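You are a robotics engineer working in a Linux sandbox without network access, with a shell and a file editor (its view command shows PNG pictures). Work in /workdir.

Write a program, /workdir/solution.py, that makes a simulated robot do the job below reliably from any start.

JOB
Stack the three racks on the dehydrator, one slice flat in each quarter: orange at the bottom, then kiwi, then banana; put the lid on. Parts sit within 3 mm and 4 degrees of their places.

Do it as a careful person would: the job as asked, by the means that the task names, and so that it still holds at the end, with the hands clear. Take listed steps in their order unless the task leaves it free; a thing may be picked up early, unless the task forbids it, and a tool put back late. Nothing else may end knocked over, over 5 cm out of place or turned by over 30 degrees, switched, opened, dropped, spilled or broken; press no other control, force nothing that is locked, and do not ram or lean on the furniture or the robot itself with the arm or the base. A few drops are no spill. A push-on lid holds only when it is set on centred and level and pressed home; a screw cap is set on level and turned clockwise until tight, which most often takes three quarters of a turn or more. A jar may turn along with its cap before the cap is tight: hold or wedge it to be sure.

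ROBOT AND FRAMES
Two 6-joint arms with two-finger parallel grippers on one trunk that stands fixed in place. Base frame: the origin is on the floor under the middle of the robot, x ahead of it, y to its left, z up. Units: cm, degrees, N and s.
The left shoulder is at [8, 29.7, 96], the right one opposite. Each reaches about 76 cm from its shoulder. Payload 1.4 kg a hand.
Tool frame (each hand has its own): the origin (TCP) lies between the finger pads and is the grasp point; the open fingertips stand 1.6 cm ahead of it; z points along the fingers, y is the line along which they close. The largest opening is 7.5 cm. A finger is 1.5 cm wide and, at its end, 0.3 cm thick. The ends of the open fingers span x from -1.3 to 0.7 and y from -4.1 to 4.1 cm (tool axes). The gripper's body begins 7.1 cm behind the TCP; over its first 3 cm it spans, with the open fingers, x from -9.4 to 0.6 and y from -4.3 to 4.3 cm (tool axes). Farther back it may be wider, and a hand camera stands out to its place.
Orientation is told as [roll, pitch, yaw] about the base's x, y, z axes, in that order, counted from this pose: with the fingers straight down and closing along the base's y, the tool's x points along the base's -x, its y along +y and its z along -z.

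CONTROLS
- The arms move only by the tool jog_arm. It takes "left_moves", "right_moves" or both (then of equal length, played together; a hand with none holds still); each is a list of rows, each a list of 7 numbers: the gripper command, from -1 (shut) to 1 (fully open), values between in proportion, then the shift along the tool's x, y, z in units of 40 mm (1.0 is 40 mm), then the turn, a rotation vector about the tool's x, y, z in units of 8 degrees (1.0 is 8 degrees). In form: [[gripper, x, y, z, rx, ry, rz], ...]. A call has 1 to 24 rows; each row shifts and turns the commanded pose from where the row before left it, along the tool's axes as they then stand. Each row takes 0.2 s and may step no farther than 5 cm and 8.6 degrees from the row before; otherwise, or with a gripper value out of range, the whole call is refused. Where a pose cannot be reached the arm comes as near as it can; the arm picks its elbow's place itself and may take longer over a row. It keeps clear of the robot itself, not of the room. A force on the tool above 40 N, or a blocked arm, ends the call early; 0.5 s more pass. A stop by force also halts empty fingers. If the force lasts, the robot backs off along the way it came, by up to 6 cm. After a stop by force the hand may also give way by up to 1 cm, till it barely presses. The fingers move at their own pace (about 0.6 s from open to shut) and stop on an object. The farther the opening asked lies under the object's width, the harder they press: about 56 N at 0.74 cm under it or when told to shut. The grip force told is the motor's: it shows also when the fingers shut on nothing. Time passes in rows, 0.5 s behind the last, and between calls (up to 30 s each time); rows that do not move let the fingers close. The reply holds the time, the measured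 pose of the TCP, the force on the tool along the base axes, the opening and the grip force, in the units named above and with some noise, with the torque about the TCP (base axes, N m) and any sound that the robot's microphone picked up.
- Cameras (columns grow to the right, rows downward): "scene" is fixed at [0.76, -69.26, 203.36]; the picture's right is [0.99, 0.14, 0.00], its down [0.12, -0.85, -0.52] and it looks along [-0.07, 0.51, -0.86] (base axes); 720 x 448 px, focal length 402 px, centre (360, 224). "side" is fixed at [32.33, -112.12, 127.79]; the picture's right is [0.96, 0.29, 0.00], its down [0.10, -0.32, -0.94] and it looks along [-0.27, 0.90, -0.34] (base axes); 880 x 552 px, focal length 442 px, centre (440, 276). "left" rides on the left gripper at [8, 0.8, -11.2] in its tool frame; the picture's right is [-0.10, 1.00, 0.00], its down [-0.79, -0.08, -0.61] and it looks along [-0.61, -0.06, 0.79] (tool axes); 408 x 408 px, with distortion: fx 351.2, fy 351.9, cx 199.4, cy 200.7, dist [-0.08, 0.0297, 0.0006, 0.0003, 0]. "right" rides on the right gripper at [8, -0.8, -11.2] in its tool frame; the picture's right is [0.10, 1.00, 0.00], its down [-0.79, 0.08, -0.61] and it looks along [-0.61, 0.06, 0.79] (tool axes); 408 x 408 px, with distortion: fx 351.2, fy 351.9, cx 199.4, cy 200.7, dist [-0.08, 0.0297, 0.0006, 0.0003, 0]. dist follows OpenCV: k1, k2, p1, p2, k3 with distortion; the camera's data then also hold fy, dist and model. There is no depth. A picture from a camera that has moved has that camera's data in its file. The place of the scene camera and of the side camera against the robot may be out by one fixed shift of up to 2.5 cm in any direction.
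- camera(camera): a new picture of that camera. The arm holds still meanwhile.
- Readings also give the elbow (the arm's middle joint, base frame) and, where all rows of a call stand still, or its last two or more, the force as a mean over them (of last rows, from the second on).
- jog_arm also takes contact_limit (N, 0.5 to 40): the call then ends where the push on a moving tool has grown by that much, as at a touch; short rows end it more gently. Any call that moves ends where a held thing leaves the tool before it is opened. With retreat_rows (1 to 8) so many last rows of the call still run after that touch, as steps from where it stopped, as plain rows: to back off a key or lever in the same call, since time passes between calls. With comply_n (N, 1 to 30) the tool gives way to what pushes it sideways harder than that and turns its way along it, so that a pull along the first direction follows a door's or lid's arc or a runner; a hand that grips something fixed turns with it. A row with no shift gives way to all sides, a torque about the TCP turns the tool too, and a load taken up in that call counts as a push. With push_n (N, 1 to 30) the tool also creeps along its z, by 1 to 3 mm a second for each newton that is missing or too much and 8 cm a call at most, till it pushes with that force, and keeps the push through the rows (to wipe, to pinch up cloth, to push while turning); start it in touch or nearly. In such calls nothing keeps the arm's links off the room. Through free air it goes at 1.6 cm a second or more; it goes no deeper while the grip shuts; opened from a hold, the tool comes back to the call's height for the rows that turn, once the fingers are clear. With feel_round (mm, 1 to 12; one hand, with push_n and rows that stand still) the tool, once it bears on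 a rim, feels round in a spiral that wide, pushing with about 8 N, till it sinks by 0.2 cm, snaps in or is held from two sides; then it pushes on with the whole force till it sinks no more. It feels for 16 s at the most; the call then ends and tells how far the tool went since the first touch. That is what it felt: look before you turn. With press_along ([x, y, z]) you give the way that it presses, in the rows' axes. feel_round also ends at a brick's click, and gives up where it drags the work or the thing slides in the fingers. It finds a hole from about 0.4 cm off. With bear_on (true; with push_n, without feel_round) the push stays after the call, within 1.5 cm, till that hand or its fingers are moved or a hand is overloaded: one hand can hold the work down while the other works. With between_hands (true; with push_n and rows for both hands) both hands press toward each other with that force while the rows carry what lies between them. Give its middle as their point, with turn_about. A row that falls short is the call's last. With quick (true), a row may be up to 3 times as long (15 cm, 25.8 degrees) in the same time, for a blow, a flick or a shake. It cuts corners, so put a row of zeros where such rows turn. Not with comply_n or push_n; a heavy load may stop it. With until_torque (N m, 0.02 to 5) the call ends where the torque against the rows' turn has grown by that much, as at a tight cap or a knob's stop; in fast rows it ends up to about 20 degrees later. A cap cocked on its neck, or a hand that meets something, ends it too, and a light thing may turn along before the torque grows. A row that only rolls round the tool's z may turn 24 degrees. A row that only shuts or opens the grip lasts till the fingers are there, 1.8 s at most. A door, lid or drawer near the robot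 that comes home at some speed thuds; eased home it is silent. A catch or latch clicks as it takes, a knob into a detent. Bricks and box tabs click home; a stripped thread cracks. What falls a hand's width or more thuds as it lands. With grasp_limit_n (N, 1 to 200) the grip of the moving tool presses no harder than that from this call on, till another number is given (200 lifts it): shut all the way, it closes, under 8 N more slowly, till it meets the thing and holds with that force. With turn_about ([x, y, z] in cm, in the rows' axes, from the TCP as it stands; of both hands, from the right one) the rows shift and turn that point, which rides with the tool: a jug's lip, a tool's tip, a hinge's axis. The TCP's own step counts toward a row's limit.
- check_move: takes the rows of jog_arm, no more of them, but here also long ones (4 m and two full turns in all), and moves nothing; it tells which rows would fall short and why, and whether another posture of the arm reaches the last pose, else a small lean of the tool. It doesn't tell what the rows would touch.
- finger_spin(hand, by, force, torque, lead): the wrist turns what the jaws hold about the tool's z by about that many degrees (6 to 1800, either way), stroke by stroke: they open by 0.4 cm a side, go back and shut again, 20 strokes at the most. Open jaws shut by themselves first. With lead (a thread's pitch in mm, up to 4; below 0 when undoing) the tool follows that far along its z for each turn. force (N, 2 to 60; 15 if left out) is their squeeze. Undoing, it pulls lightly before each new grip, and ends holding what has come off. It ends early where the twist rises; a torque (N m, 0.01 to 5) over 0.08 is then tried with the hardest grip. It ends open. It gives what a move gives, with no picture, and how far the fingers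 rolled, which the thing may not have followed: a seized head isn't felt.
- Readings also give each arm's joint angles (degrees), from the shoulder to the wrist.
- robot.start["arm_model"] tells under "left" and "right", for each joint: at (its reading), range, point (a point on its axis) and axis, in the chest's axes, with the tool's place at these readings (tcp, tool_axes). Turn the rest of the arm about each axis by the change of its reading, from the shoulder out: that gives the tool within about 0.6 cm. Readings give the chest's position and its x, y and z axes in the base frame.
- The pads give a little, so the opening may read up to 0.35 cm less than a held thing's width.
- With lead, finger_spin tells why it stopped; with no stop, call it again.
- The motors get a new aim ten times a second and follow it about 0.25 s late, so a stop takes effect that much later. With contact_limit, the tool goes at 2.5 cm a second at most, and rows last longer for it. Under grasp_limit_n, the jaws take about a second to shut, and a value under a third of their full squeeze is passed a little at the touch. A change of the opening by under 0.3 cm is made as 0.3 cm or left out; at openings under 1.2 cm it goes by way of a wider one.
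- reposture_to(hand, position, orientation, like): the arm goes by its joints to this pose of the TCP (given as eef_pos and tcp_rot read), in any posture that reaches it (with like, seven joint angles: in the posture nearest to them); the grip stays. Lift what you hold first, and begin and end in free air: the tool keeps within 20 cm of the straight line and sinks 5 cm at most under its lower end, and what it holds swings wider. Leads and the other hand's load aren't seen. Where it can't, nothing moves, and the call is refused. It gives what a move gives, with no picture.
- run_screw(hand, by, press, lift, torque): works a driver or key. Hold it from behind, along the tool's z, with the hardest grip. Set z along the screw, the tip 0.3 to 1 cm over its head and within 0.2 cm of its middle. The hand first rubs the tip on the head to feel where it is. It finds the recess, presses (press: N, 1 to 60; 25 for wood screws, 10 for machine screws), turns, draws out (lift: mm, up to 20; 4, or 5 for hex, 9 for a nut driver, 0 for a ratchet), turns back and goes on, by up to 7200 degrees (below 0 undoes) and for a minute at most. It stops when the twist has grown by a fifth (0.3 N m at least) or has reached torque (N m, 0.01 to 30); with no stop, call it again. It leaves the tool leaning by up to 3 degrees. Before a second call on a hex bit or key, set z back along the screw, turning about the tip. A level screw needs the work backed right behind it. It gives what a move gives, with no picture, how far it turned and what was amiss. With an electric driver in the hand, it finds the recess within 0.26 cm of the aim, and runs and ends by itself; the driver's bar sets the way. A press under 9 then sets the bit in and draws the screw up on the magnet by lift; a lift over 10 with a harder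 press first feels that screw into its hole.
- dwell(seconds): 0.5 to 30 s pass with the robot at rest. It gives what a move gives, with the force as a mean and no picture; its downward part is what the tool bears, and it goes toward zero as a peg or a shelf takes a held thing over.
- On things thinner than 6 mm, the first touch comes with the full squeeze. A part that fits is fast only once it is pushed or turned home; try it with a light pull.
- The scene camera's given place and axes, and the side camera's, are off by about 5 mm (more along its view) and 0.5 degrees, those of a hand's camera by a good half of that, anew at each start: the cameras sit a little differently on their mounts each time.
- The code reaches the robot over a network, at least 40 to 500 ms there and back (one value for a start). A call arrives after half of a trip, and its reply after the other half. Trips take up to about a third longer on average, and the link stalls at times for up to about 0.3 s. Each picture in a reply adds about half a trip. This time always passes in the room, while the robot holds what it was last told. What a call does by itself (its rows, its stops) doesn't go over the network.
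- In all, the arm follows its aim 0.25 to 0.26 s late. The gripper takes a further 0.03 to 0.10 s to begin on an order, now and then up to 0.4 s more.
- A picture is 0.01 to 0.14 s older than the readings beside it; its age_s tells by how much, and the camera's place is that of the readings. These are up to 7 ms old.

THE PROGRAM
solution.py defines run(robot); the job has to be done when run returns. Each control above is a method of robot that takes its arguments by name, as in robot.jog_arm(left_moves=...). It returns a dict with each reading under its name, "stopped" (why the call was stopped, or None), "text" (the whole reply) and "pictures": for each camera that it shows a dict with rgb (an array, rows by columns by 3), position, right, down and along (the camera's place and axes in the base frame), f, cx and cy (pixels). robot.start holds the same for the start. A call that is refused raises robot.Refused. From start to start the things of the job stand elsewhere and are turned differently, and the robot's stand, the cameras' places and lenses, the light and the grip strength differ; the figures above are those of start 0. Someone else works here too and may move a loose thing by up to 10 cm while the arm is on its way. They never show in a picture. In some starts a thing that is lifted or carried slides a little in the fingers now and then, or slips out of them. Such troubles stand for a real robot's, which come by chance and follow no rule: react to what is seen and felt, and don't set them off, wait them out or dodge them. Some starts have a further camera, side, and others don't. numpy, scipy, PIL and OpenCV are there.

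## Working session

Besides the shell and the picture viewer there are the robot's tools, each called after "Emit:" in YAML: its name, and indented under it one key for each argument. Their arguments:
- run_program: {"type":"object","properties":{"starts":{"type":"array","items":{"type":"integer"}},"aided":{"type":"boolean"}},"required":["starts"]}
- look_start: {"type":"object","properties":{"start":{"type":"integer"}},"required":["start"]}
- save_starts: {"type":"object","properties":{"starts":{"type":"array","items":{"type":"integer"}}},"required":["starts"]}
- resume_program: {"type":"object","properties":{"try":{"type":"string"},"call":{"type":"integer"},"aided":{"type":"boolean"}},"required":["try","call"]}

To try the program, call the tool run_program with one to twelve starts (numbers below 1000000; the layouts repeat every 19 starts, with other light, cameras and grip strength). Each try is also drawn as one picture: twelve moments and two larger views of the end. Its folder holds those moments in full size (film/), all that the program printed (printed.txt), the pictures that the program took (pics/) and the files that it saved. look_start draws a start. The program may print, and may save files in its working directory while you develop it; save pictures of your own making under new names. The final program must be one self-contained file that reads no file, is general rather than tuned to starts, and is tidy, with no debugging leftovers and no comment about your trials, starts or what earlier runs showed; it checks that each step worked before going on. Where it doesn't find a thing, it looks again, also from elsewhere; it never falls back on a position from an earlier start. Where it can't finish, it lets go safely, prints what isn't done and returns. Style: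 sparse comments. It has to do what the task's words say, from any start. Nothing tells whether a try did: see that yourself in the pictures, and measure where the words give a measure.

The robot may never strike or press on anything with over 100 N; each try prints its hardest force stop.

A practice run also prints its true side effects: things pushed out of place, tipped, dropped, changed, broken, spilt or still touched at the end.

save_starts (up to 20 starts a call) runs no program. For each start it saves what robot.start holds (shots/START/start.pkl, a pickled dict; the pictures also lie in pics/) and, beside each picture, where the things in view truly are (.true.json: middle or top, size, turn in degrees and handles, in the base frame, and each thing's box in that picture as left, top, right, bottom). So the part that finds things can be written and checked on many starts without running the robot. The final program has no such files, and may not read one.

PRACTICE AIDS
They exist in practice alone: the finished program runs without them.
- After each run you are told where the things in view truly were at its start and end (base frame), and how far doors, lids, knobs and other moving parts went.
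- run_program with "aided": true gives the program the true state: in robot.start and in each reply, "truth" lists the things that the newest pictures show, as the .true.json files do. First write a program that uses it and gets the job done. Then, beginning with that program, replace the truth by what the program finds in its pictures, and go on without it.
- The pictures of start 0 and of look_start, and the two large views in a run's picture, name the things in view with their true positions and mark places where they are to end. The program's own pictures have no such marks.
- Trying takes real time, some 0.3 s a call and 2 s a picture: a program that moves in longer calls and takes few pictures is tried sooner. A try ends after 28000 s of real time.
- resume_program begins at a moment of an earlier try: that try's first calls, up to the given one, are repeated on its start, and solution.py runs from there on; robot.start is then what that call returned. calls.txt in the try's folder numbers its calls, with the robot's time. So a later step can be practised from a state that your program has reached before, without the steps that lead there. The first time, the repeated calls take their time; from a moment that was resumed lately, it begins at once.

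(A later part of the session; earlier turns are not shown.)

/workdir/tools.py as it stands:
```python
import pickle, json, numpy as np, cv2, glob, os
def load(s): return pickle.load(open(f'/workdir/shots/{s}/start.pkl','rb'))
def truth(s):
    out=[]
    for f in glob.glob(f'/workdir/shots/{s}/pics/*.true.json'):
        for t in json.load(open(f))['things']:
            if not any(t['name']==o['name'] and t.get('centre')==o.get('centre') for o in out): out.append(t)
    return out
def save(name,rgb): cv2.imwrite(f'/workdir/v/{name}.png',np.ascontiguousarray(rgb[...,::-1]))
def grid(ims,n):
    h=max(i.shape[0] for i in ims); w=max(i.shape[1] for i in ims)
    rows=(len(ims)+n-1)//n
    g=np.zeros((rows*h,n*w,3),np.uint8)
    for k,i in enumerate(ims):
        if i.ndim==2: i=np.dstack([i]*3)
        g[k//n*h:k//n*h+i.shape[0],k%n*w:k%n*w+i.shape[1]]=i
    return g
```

```bash
cd /workdir; python3 -c "
from tools import *
import collections
for s in range(19):
    T=truth(s)
    print(s, dict(collections.Counter(t['name'] for t in T)))
    for t in sorted(T,key=lambda t:t['name']):
        if 'slice' not in t['name']: print('    ',t['name'],t.get('centre'),t.get('size'),t.get('yaw'),t.get('foot_top_z'), {k:v for k,v in t.items() if k not in('name','centre','size','yaw','foot_top_z','box','tilt')} or '')
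    P=np.array([t['centre'] for t in T if 'slice' in t['name']]); print('     slices',P.min(0),P.max(0))
ims=[load(s)['pictures']['scene']['rgb'] for s in range(19)]
save('scenes_a',grid(ims[1:7],2)); save('scenes_b',grid(ims[7:13],2)); save('scenes_c',grid(ims[13:19],2))
im=ims[0][70:340,440:720]; save('s0',cv2.resize(im,None,fx=4,fy=4,interpolation=cv2.INTER_CUBIC))
im=load(0)['pictures']['side']['rgb'][180:420,540:880]; save('s0side',cv2.resize(im,None,fx=4,fy=4,interpolation=cv2.INTER_CUBIC))
"
```

```text
0 {'dehydrator base': 1, 'drying rack': 3, 'orange slice': 4, 'kiwi slice': 4, 'banana slice': 4}
     dehydrator base [49.5, 28.6, 78.2] [18.0, 18.0, 8.5] 95.0 [74.0, 82.5] 
     drying rack [44.2, 48.3, 76.0] [18.0, 18.0, 4.0] -81.0 [74.0, 78.0] 
     drying rack [65.8, 59.0, 76.0] [18.0, 18.0, 4.0] -84.0 [74.0, 78.0] 
     drying rack [40.6, 77.7, 76.0] [18.0, 18.0, 4.0] -77.0 [74.0, 78.0] 
     slices [ 40.7 -12.6  74.5] [69.5 11.  75.1]
1 {'dehydrator base': 1, 'drying rack': 3, 'orange slice': 4, 'kiwi slice': 4, 'banana slice': 4}
     dehydrator base [50.6, 27.7, 78.2] [18.0, 18.0, 8.5] -89.0 [74.0, 82.5] 
     drying rack [48.6, 51.5, 76.0] [18.0, 18.0, 4.0] -94.0 [74.0, 78.0] 
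     drying rack [72.8, 58.5, 76.0] [18.0, 18.0, 4.0] -177.0 [74.0, 78.0] 
     drying rack [49.1, 74.2, 76.0] [18.0, 18.0, 4.0] -15.0 [74.0, 78.0] 
     slices [ 42. -13.  75.] [56.1  9.9 75.1]
2 {'dehydrator base': 1, 'drying rack': 3, 'orange slice': 4, 'kiwi slice': 4, 'banana slice': 4}
     dehydrator base [38.4, 40.6, 78.2] [18.0, 18.0, 8.5] -48.0 [74.0, 82.5] 
     drying rack [21.3, 57.2, 76.0] [18.0, 18.0, 4.0] -62.0 [74.0, 78.0] 
     drying rack [40.4, 68.1, 76.0] [18.0, 18.0, 4.0] 39.0 [74.0, 78.0] 
     drying rack [10.2, 79.5, 76.0] [18.0, 18.0, 4.0] 106.0 [74.0, 78.0] 
     slices [39.4  1.5 75. ] [62.1 27.2 75.1]
3 {'dehydrator base': 1, 'drying rack': 3, 'orange slice': 4, 'kiwi slice': 4, 'banana slice': 4}
     dehydrator base [55.7, 9.7, 78.2] [18.0, 18.0, 8.5] 179.0 [74.0, 82.5] 
     drying rack [48.6, 34.1, 76.0] [18.0, 18.0, 4.0] -99.0 [74.0, 78.0] 
     drying rack [72.0, 34.9, 76.0] [18.0, 18.0, 4.0] 167.0 [74.0, 78.0] 
     drying rack [53.5, 60.7, 76.0] [18.0, 18.0, 4.0] 144.0 [74.0, 78.0] 
     slices [ 41.  -31.9  75. ] [56.1 -8.2 75.1]
4 {'dehydrator base': 1, 'drying rack': 3, 'orange slice': 4, 'kiwi slice': 4, 'banana slice': 4}
     dehydrator base [49.3, 18.4, 78.2] [18.0, 18.0, 8.5] -115.0 [74.0, 82.5] 
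     drying rack [57.2, 41.3, 76.0] [18.0, 18.0, 4.0] -120.0 [74.0, 78.0] 
     drying rack [77.0, 28.9, 76.0] [18.0, 18.0, 4.0] 140.0 [74.0, 78.0] 
     drying rack [75.2, 57.7, 76.0] [18.0, 18.0, 4.0] -53.0 [74.0, 78.0] 
     slices [ 21.  -16.4  75. ] [43.7  9.6 75.1]
5 {'dehydrator base': 1, 'drying rack': 3, 'orange slice': 4, 'kiwi slice': 4, 'banana slice': 4}
     dehydrator base [44.5, 38.1, 78.2] [18.0, 18.0, 8.5] -112.0 [74.0, 82.5] 
     drying rack [46.8, 61.3, 76.0] [18.0, 18.0, 4.0] -99.0 [74.0, 78.0] 
     drying rack [70.3, 64.1, 76.0] [18.0, 18.0, 4.0] 12.0 [74.0, 78.0] 
     drying rack [48.8, 84.8, 76.0] [18.0, 18.0, 4.0] -169.0 [74.0, 78.0] 
     slices [28.8 -6.6 74.5] [50.8 22.9 75.1]
6 {'dehydrator base': 1, 'drying rack': 3, 'orange slice': 4, 'kiwi slice': 4, 'banana slice': 4}
     dehydrator base [53.6, 19.1, 78.2] [18.0, 18.0, 8.5] -82.0 [74.0, 82.5] 
     drying rack [47.8, 40.6, 76.0] [18.0, 18.0, 4.0] -86.0 [74.0, 78.0] 
     drying rack [72.1, 43.9, 76.0] [18.0, 18.0, 4.0] 17.0 [74.0, 78.0] 
     drying rack [46.9, 62.8, 76.0] [18.0, 18.0, 4.0] -101.0 [74.0, 78.0] 
     slices [ 44.2 -21.2  75. ] [58.   1.4 75.1]
7 {'dehydrator base': 1, 'drying rack': 3, 'orange slice': 4, 'kiwi slice': 4, 'banana slice': 4}
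     dehydrator base [55.0, 19.4, 78.2] [18.0, 18.0, 8.5] -98.0 [74.0, 82.5] 
     drying rack [53.1, 42.4, 76.0] [18.0, 18.0, 4.0] -23.0 [74.0, 78.0] 
     drying rack [76.8, 43.2, 76.0] [18.0, 18.0, 4.0] -98.0 [74.0, 78.0] 
     drying rack [59.4, 64.4, 76.0] [18.0, 18.0, 4.0] -97.0 [74.0, 78.0] 
     slices [ 38.9 -21.7  74.5] [60.8  7.5 75.1]
8 {'dehydrator base': 1, 'drying rack': 3, 'orange slice': 4, 'kiwi slice': 4, 'banana slice': 4}
     dehydrator base [40.3, 38.2, 78.2] [18.0, 18.0, 8.5] -96.0 [74.0, 82.5] 
     drying rack [42.1, 60.9, 76.0] [18.0, 18.0, 4.0] -106.0 [74.0, 78.0] 
     drying rack [64.8, 57.6, 76.0] [18.0, 18.0, 4.0] -105.0 [74.0, 78.0] 
     drying rack [52.8, 88.7, 76.0] [18.0, 18.0, 4.0] 146.0 [74.0, 78.0] 
     slices [31.2 -2.5 75. ] [47.8 21.1 75.1]
9 {'dehydrator base': 1, 'drying rack': 3, 'orange slice': 4, 'kiwi slice': 4, 'banana slice': 4}
     dehydrator base [40.5, 39.8, 78.2] [18.0, 18.0, 8.5] -90.0 [74.0, 82.5] 
     drying rack [43.2, 60.3, 76.0] [18.0, 18.0, 4.0] -98.0 [74.0, 78.0] 
     drying rack [64.8, 63.0, 76.0] [18.0, 18.0, 4.0] -98.0 [74.0, 78.0] 
     drying rack [45.1, 81.2, 76.0] [18.0, 18.0, 4.0] -99.0 [74.0, 78.0] 
     slices [29.4 -1.3 75. ] [46.3 22.9 75.1]
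10 {'dehydrator base': 1, 'drying rack': 3, 'orange slice': 4, 'kiwi slice': 4, 'banana slice': 4}
     dehydrator base [55.4, 7.8, 78.2] [18.0, 18.0, 8.5] -81.0 [74.0, 82.5] 
     drying rack [49.2, 34.2, 76.0] [18.0, 18.0, 4.0] -96.0 [74.0, 78.0] 
     drying rack [72.2, 32.1, 76.0] [18.0, 18.0, 4.0] -88.0 [74.0, 78.0] 
     drying rack [52.2, 58.2, 76.0] [18.0, 18.0, 4.0] -134.0 [74.0, 78.0] 
     slices [ 39.6 -31.4  75. ] [55.2 -8.5 75.1]
11 {'dehydrator base': 1, 'drying rack': 3, 'orange slice': 4, 'kiwi slice': 4, 'banana slice': 4}
     dehydrator base [35.7, 37.0, 78.2] [18.0, 18.0, 8.5] -103.0 [74.0, 82.5] 
     drying rack [35.6, 61.0, 76.0] [18.0, 18.0, 4.0] -93.0 [74.0, 78.0] 
     drying rack [59.7, 62.8, 76.0] [18.0, 18.0, 4.0] -81.0 [74.0, 78.0] 
     drying rack [39.6, 82.0, 76.0] [18.0, 18.0, 4.0] -4.0 [74.0, 78.0] 
     slices [23.5 -1.8 75. ] [39.1 21.1 75.1]
12 {'dehydrator base': 1, 'drying rack': 3, 'orange slice': 4, 'kiwi slice': 4, 'banana slice': 4}
     dehydrator base [56.8, 2.7, 78.2] [18.0, 18.0, 8.5] -93.0 [74.0, 82.5] 
     drying rack [55.1, 24.4, 76.0] [18.0, 18.0, 4.0] -89.0 [74.0, 78.0] 
     drying rack [77.0, 26.1, 76.0] [18.0, 18.0, 4.0] -97.0 [74.0, 78.0] 
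     drying rack [56.1, 48.6, 76.0] [18.0, 18.0, 4.0] 91.0 [74.0, 78.0] 
     slices [ 42.6 -37.5  75. ] [ 57.9 -15.1  75.1]
13 {'dehydrator base': 1, 'drying rack': 3, 'orange slice': 4, 'kiwi slice': 4, 'banana slice': 4}
     dehydrator base [40.8, 37.3, 78.2] [18.0, 18.0, 8.5] -99.0 [74.0, 82.5] 
     drying rack [41.0, 58.1, 76.0] [18.0, 18.0, 4.0] -92.0 [74.0, 78.0] 
     drying rack [63.2, 63.6, 76.0] [18.0, 18.0, 4.0] -99.0 [74.0, 78.0] 
     drying rack [43.6, 78.7, 76.0] [18.0, 18.0, 4.0] -94.0 [74.0, 78.0] 
     slices [31.9 -3.6 75. ] [46.7 20.8 75.1]
14 {'dehydrator base': 1, 'drying rack': 3, 'orange slice': 3, 'kiwi slice': 4, 'banana slice': 4, 'dehydrator lid': 1}
     dehydrator base [55.0, 11.9, 78.2] [18.0, 18.0, 8.5] 1.0 [74.0, 82.5] 
     dehydrator lid [74.0, -23.0, 75.9] [18.0, 18.0, 3.9] 88.0 [74.0, 77.9] 
     drying rack [50.8, 35.0, 76.0] [18.0, 18.0, 4.0] -98.0 [74.0, 78.0] 
     drying rack [74.9, 34.9, 76.0] [18.0, 18.0, 4.0] 81.0 [74.0, 78.0] 
     drying rack [56.1, 54.7, 76.0] [18.0, 18.0, 4.0] -99.0 [74.0, 78.0] 
     slices [ 38.8 -27.6  75. ] [53.9 -3.7 75.1]
15 {'dehydrator base': 1, 'drying rack': 3, 'orange slice': 4, 'kiwi slice': 4, 'banana slice': 4}
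     dehydrator base [52.0, 30.3, 78.2] [18.0, 18.0, 8.5] -96.0 [74.0, 82.5] 
     drying rack [50.4, 51.8, 76.0] [18.0, 18.0, 4.0] -96.0 [74.0, 78.0] 
     drying rack [71.6, 53.1, 76.0] [18.0, 18.0, 4.0] -99.0 [74.0, 78.0] 
     drying rack [50.4, 72.3, 76.0] [18.0, 18.0, 4.0] -90.0 [74.0, 78.0] 
     slices [ 40.7 -10.   75. ] [55.  12.3 75.1]
16 {'dehydrator base': 1, 'drying rack': 3, 'orange slice': 4, 'kiwi slice': 4, 'banana slice': 4}
     dehydrator base [49.5, 29.9, 78.2] [18.0, 18.0, 8.5] 88.0 [74.0, 82.5] 
     drying rack [47.9, 50.4, 76.0] [18.0, 18.0, 4.0] -90.0 [74.0, 78.0] 
     drying rack [69.6, 56.5, 76.0] [18.0, 18.0, 4.0] -86.0 [74.0, 78.0] 
     drying rack [48.3, 75.8, 76.0] [18.0, 18.0, 4.0] -87.0 [74.0, 78.0] 
     slices [40.9 -8.3 75. ] [56.7 14.1 75.1]
17 {'dehydrator base': 1, 'drying rack': 3, 'orange slice': 4, 'kiwi slice': 4, 'banana slice': 4}
     dehydrator base [53.8, 21.7, 78.2] [18.0, 18.0, 8.5] -106.0 [74.0, 82.5] 
     drying rack [53.9, 42.9, 76.0] [18.0, 18.0, 4.0] -101.0 [74.0, 78.0] 
     drying rack [77.8, 41.2, 76.0] [18.0, 18.0, 4.0] -92.0 [74.0, 78.0] 
     drying rack [64.1, 73.0, 76.0] [18.0, 18.0, 4.0] -47.0 [74.0, 78.0] 
     slices [ 39.6 -17.1  75. ] [57.9  6.9 75.1]
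18 {'dehydrator base': 1, 'drying rack': 3, 'orange slice': 4, 'kiwi slice': 4, 'banana slice': 4}
     dehydrator base [53.6, 16.9, 78.2] [18.0, 18.0, 8.5] -93.0 [74.0, 82.5] 
     drying rack [52.0, 42.2, 76.0] [18.0, 18.0, 4.0] -86.0 [74.0, 78.0] 
     drying rack [73.9, 40.2, 76.0] [18.0, 18.0, 4.0] 175.0 [74.0, 78.0] 
     drying rack [52.4, 64.5, 76.0] [18.0, 18.0, 4.0] 176.0 [74.0, 78.0] 
     slices [ 44.2 -20.5  75. ] [58.5  2.4 75.1]
```

View /workdir/v/s0.png

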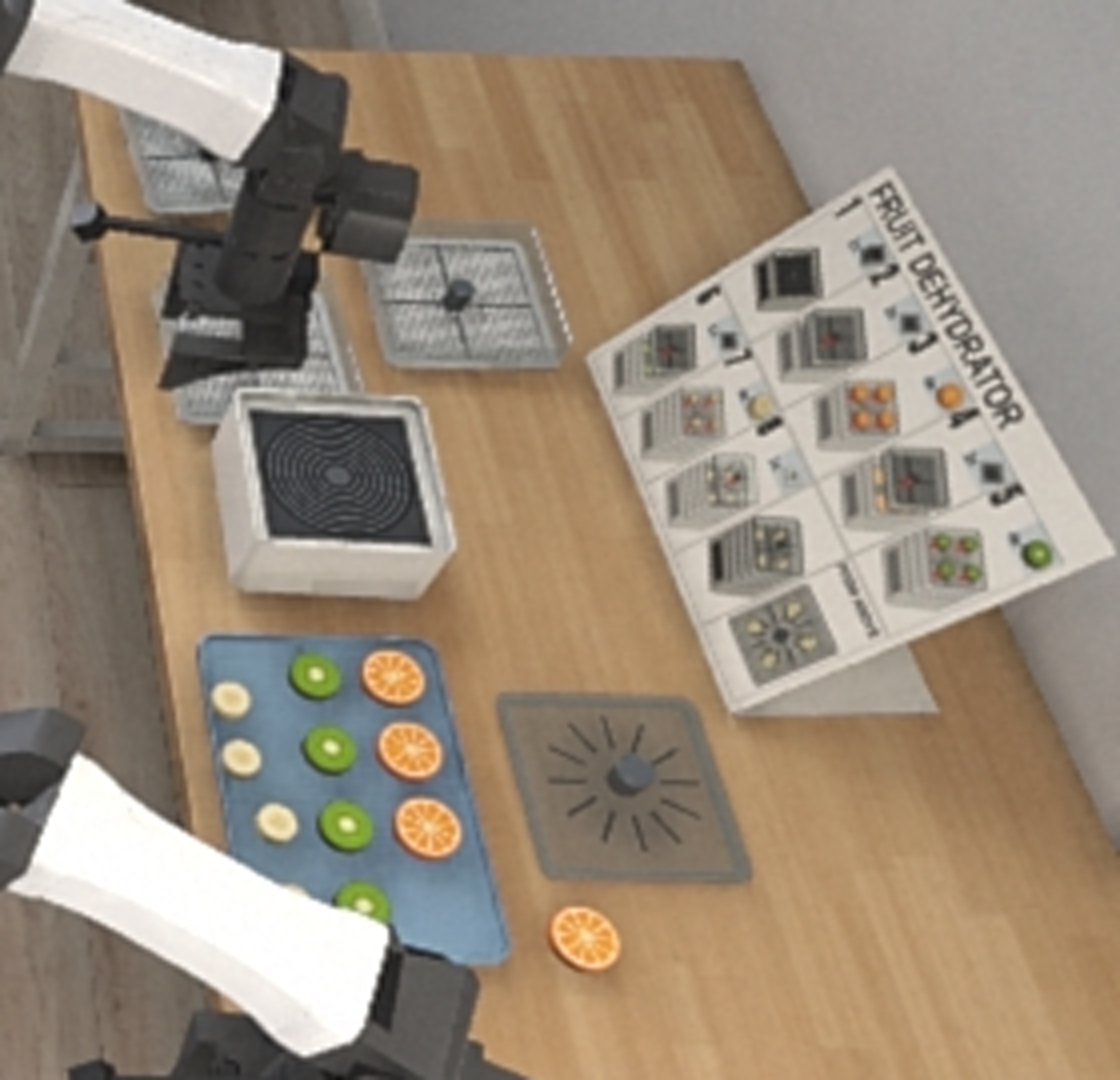

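View /workdir/v/s0side.png

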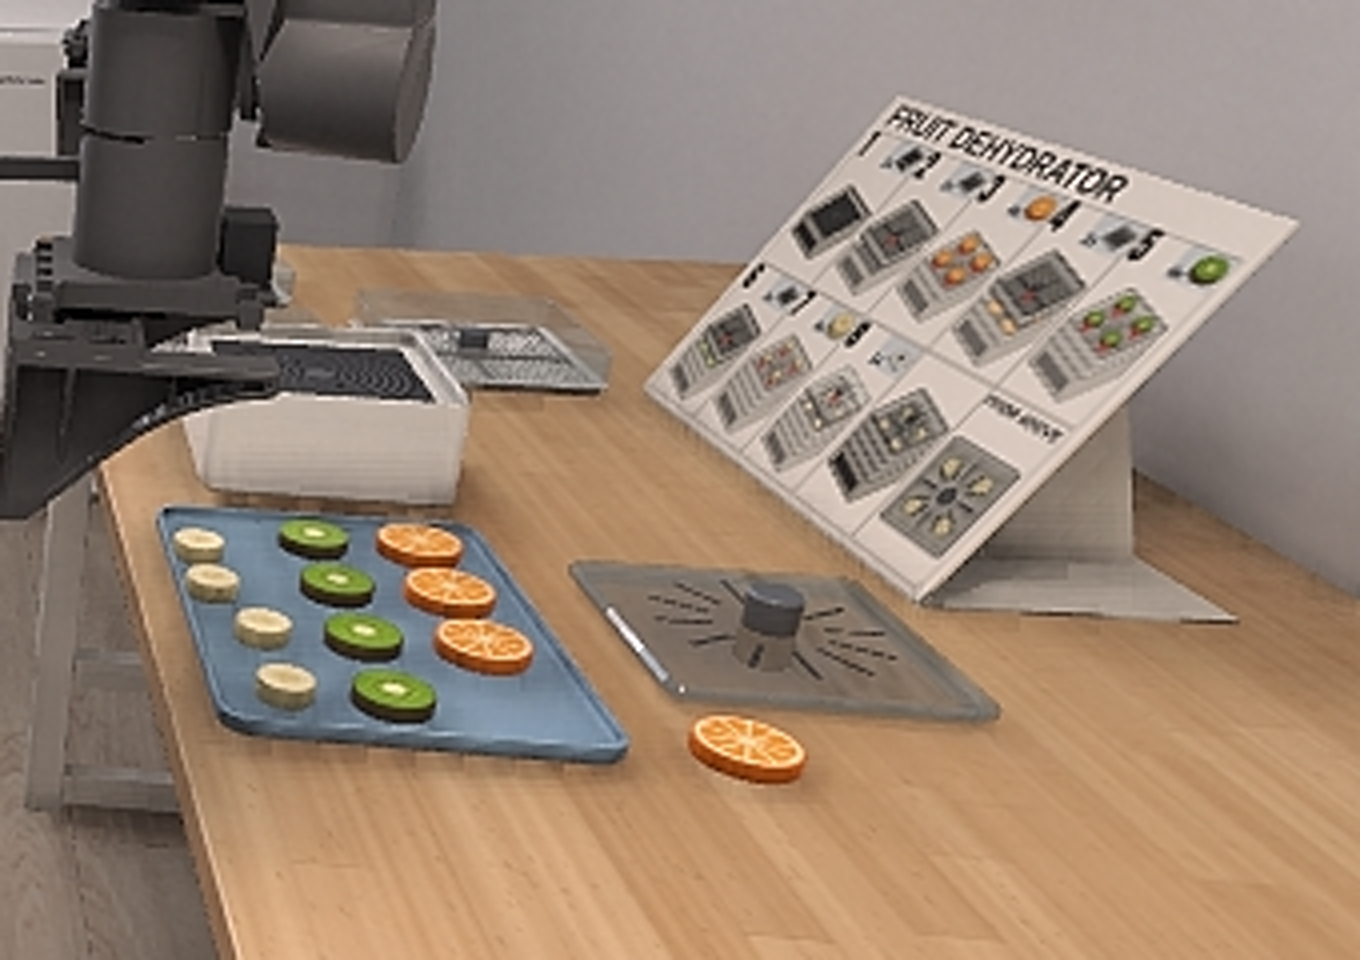

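View /workdir/v/scenes_a.png

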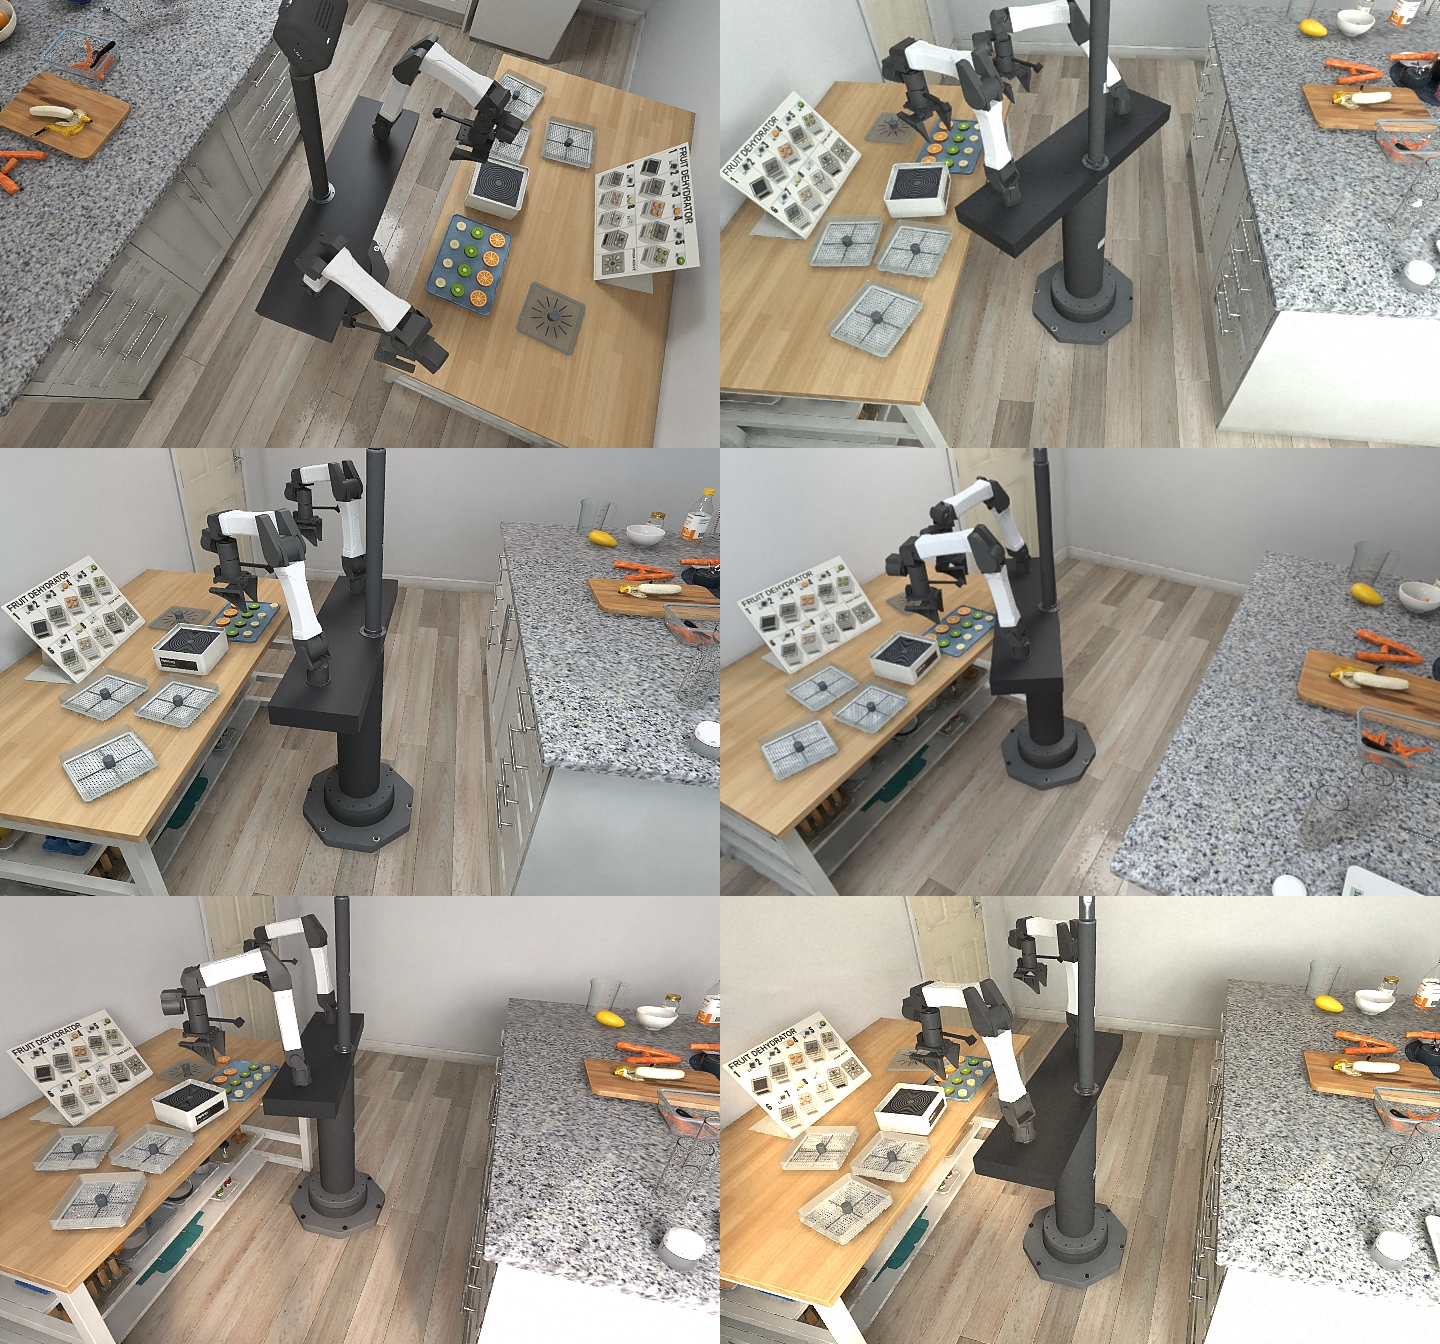

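View /workdir/v/scenes_b.png

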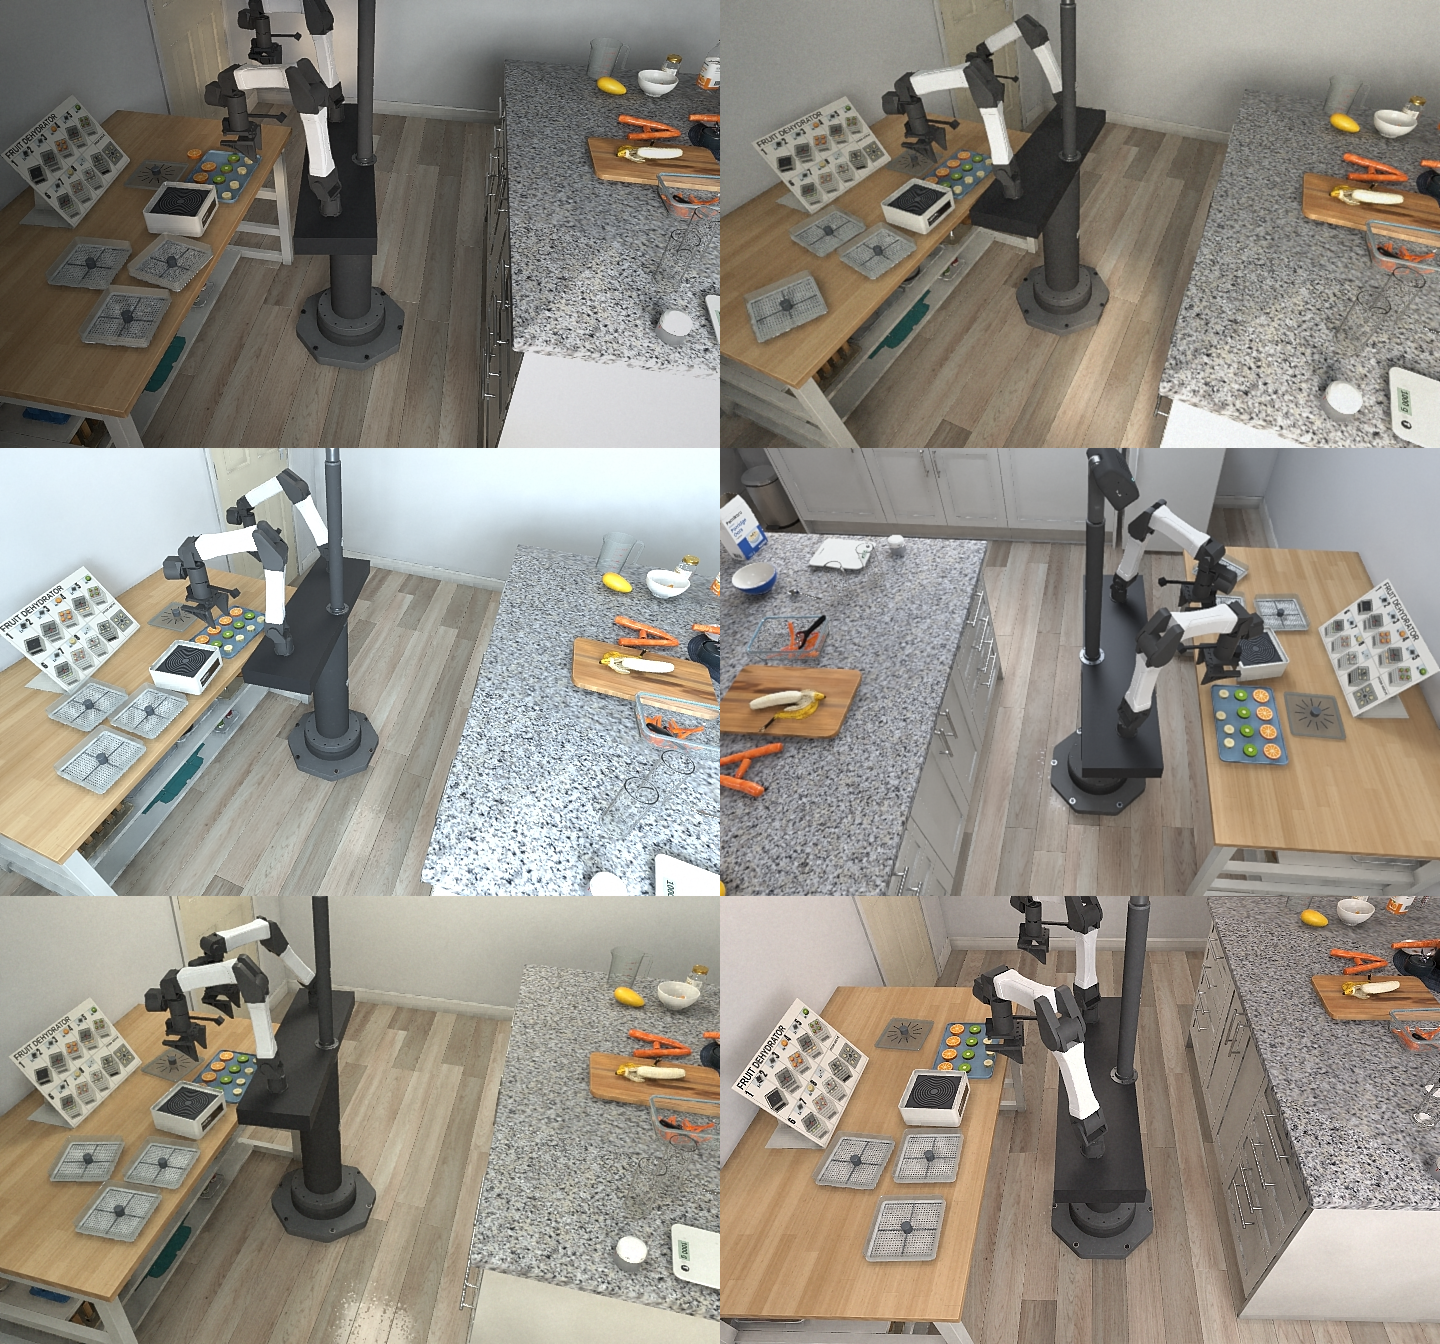

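View /workdir/v/scenes_c.png

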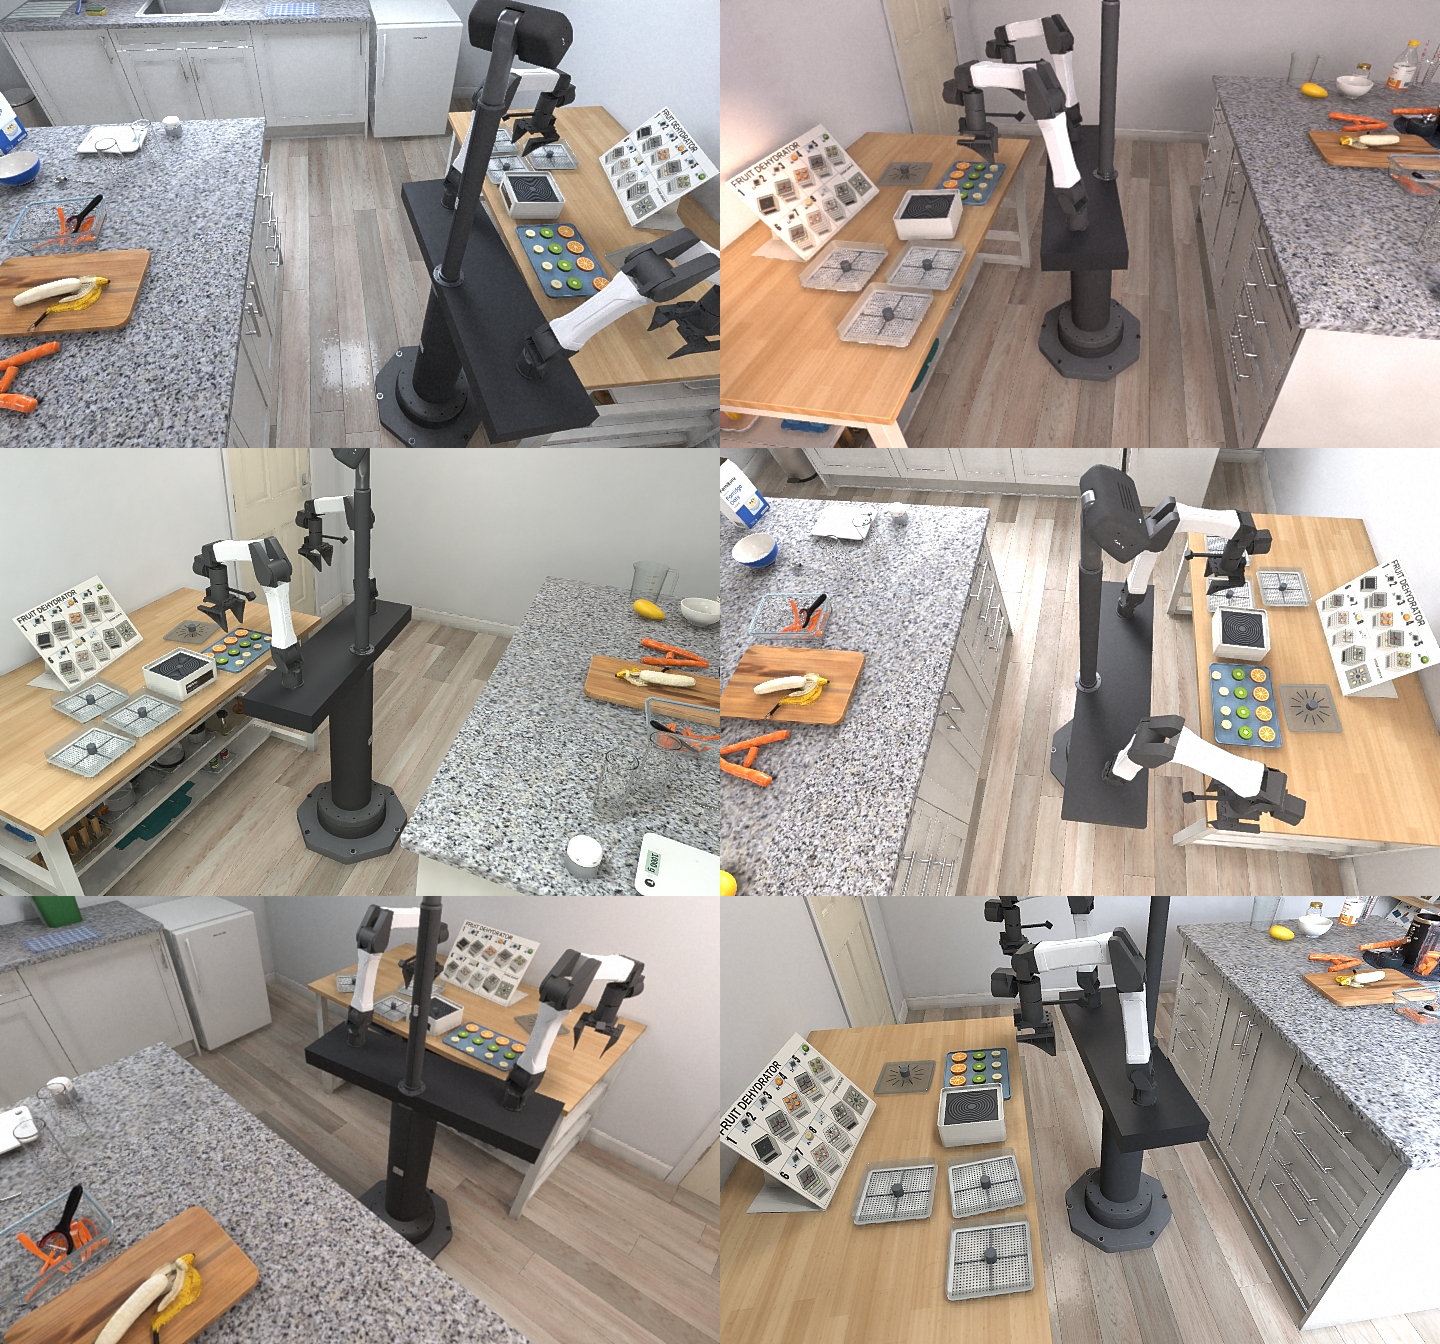

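Emit:
look_start:
  start: 14

```text
time: 0.0
left_eef_pos: [30.56, 13.38, 101.37]
left_tcp_rot: [-0.4, -0.1, -0.3]
left_ft_force: [0.0, 0.4, 0.3]
left_ft_torque: [0.02, 0.05, -0.01]
left_finger_gap: 7.51
left_grasp_force: 0.1
left_joint angles: [29.7, 13.9, 0.0, 81.3, 84.6, 89.7, 29.4]
left_elbow: [13.21, 25.9, 121.59]
right_eef_pos: [25.89, -46.4, 98.95]
right_tcp_rot: [-0.5, 0.2, -0.3]
right_ft_force: [0.6, -0.8, -0.8]
right_ft_torque: [-0.02, -0.02, -0.02]
right_finger_gap: 7.51
right_grasp_force: 0.0
right_joint angles: [-33.7, 4.5, 0.0, 97.8, 77.6, 90.5, -33.5]
right_elbow: [9.4, -32.29, 122.3]
chest position: [0.01, -0.01, 95.99]
chest axes: [[1.0, -0.0003, 0.0], [0.0003, 1.0, 0.0], [0.0, 0.0, 1.0]]
pictures: runs/002_start14/pics/000_scene.png, runs/002_start14/pics/000_right.png, runs/002_start14/pics/000_left.png, runs/002_start14/pics/000_side.png
```

```bash
cd /workdir; python3 -c "
from tools import *
ims=[load(s)['pictures']['left']['rgb'] for s in range(12)]
save('lefts',grid(ims,4))
ims=[load(s)['pictures']['side']['rgb'] for s in range(19)]
save('sides',grid([cv2.resize(i,None,fx=.45,fy=.45,interpolation=cv2.INTER_AREA) for i in ims],4))
for s in range(19):
    p=load(s)['pictures']; print(s,p['left']['f'],p['left']['rgb'].shape,p['left'].get('dist'),p['left']['cx'],p['side']['position'],p['side']['f'],p['side'].get('dist'),p['scene'].get('dist'))
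"
```

```text
0 351.2 (408, 408, 3) [-0.08    0.0297  0.0006  0.0003  0.    ] 199.4 [  32.33 -112.12  127.79] 441.6 None None
1 351.2 (408, 408, 3) [-0.08    0.0297  0.0006  0.0003  0.    ] 199.4 [-82.42 175.12 153.32] 688.3 None None
2 351.2 (408, 408, 3) [-0.08    0.0297  0.0006  0.0003  0.    ] 199.4 [  63.05 -147.45  140.93] 548.4 None None
3 351.2 (408, 408, 3) [-0.08    0.0297  0.0006  0.0003  0.    ] 199.4 [ -72.5  -146.64  137.4 ] 615.9 None None
4 351.2 (408, 408, 3) [-0.08    0.0297  0.0006  0.0003  0.    ] 199.4 [-15.32 224.79 162.25] 727.3 None None
5 351.2 (408, 408, 3) [-0.08    0.0297  0.0006  0.0003  0.    ] 199.4 [  0.57 -96.03 114.41] 452.1 None None
6 351.2 (408, 408, 3) [-0.08    0.0297  0.0006  0.0003  0.    ] 199.4 [ -50.08 -188.06  168.63] 746.3 None None
7 351.2 (408, 408, 3) [-0.08    0.0297  0.0006  0.0003  0.    ] 199.4 [ -43.17 -142.12  125.7 ] 581.4 None None
8 351.2 (408, 408, 3) [-0.08    0.0297  0.0006  0.0003  0.    ] 199.4 [-94.58 -60.82 149.95] 488.4 None None
9 351.2 (408, 408, 3) [-0.08    0.0297  0.0006  0.0003  0.    ] 199.4 [-42.46 171.07 124.69] 535.7 None None
10 351.2 (408, 408, 3) [-0.08    0.0297  0.0006  0.0003  0.    ] 199.4 [  -3.76 -119.95  133.33] 420.8 None None
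11 351.2 (408, 408, 3) [-0.08    0.0297  0.0006  0.0003  0.    ] 199.4 [  22.35 -122.62  119.32] 585.5 None None
12 351.2 (408, 408, 3) [-0.08    0.0297  0.0006  0.0003  0.    ] 199.4 [ -87.03 -154.33  119.46] 614.4 None None
13 351.2 (408, 408, 3) [-0.08    0.0297  0.0006  0.0003  0.    ] 199.4 [-86.18 178.7  159.86] 658.3 None None
14 351.2 (408, 408, 3) [-0.08    0.0297  0.0006  0.0003  0.    ] 199.4 [ 23.42 213.28 181.73] 758.3 None None
15 351.2 (408, 408, 3) [-0.08    0.0297  0.0006  0.0003  0.    ] 199.4 [ 97.72 102.51 147.81] 601.3 None None
16 351.2 (408, 408, 3) [-0.08    0.0297  0.0006  0.0003  0.    ] 199.4 [ -70.29 -177.57  136.94] 758.3 None None
17 351.2 (408, 408, 3) [-0.08    0.0297  0.0006  0.0003  0.    ] 199.4 [-47.82 160.96 140.61] 547.9 None None
18 351.2 (408, 408, 3) [-0.08    0.0297  0.0006  0.0003  0.    ] 199.4 [ -35.37 -151.12  125.97] 569.0 None None
```

View /workdir/v/lefts.png

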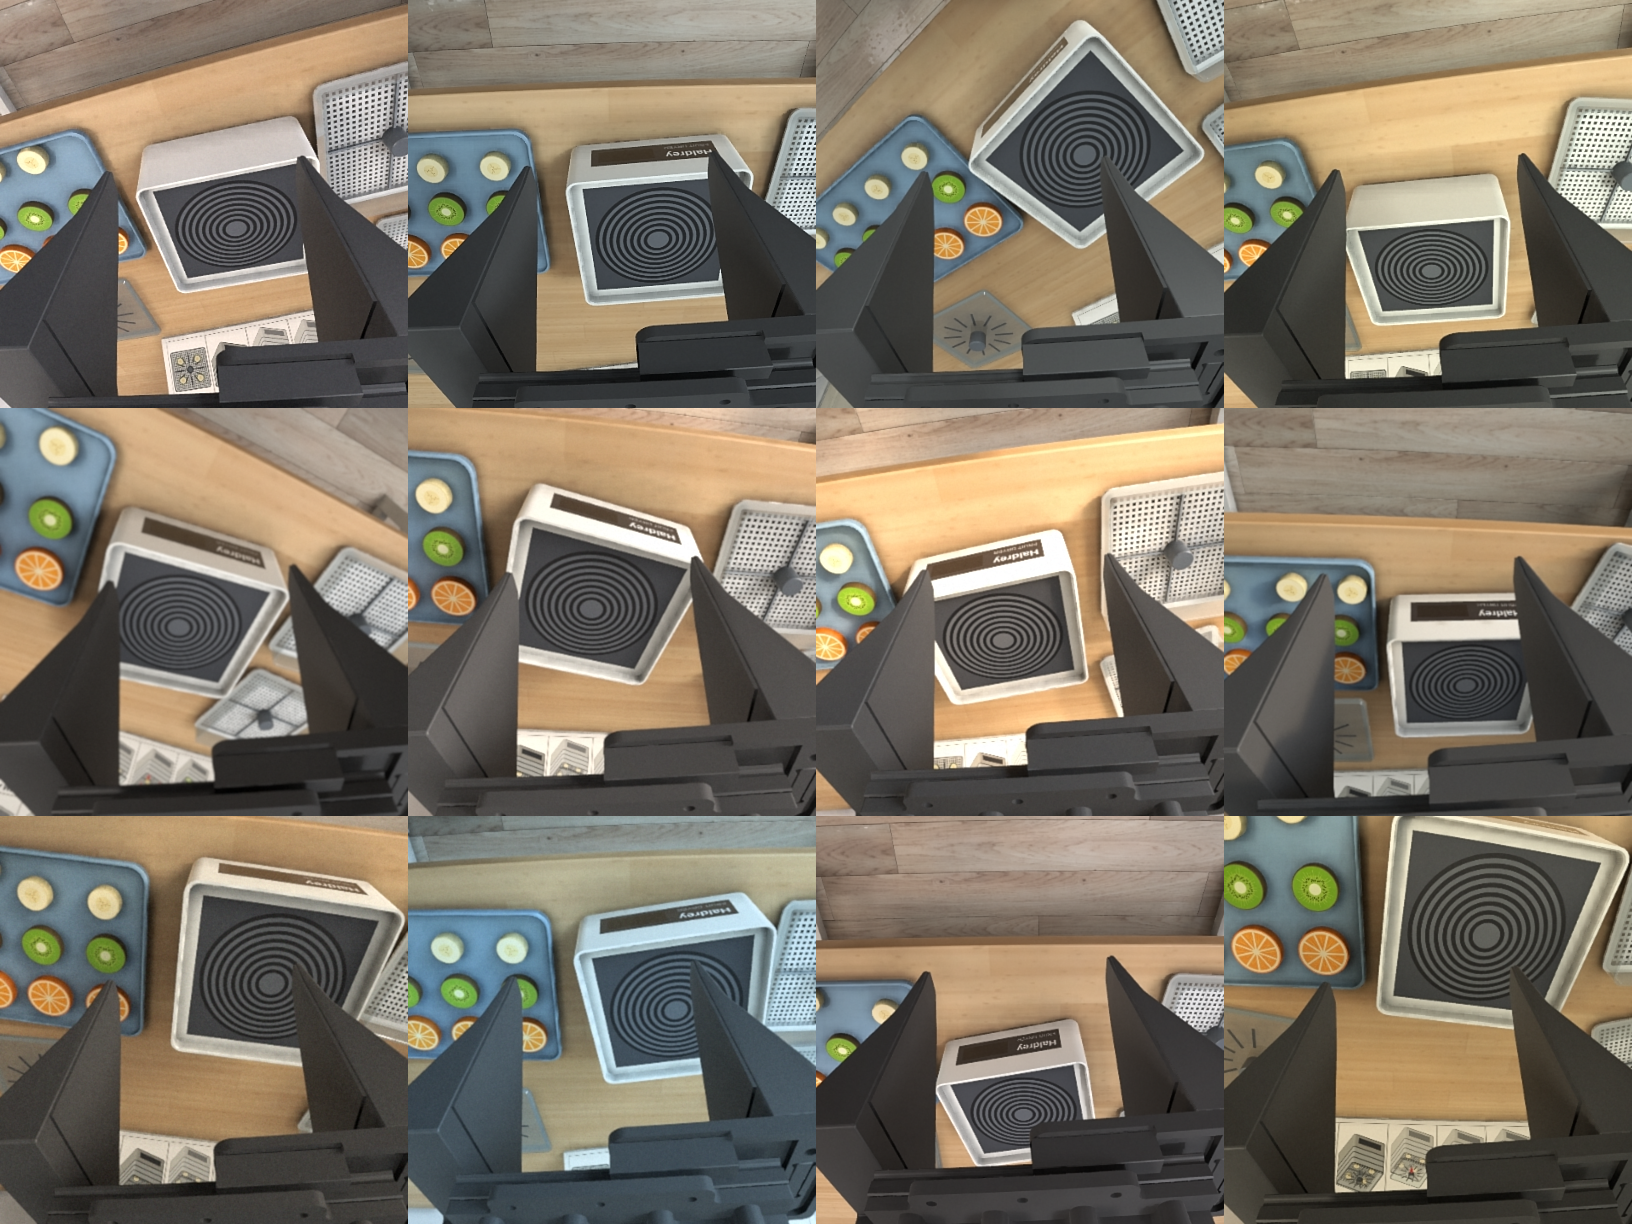

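View /workdir/runs/002_start14/pics/000_scene.png

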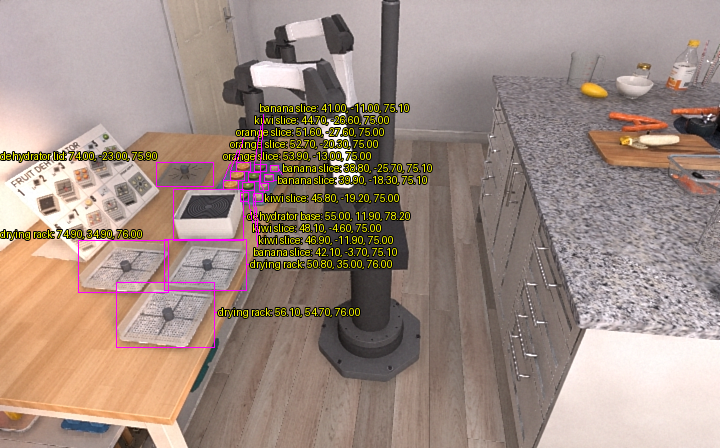

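```bash
cd /workdir; ls runs runs/*
```

```text
runs:
002_start14

runs/002_start14:
pics
```

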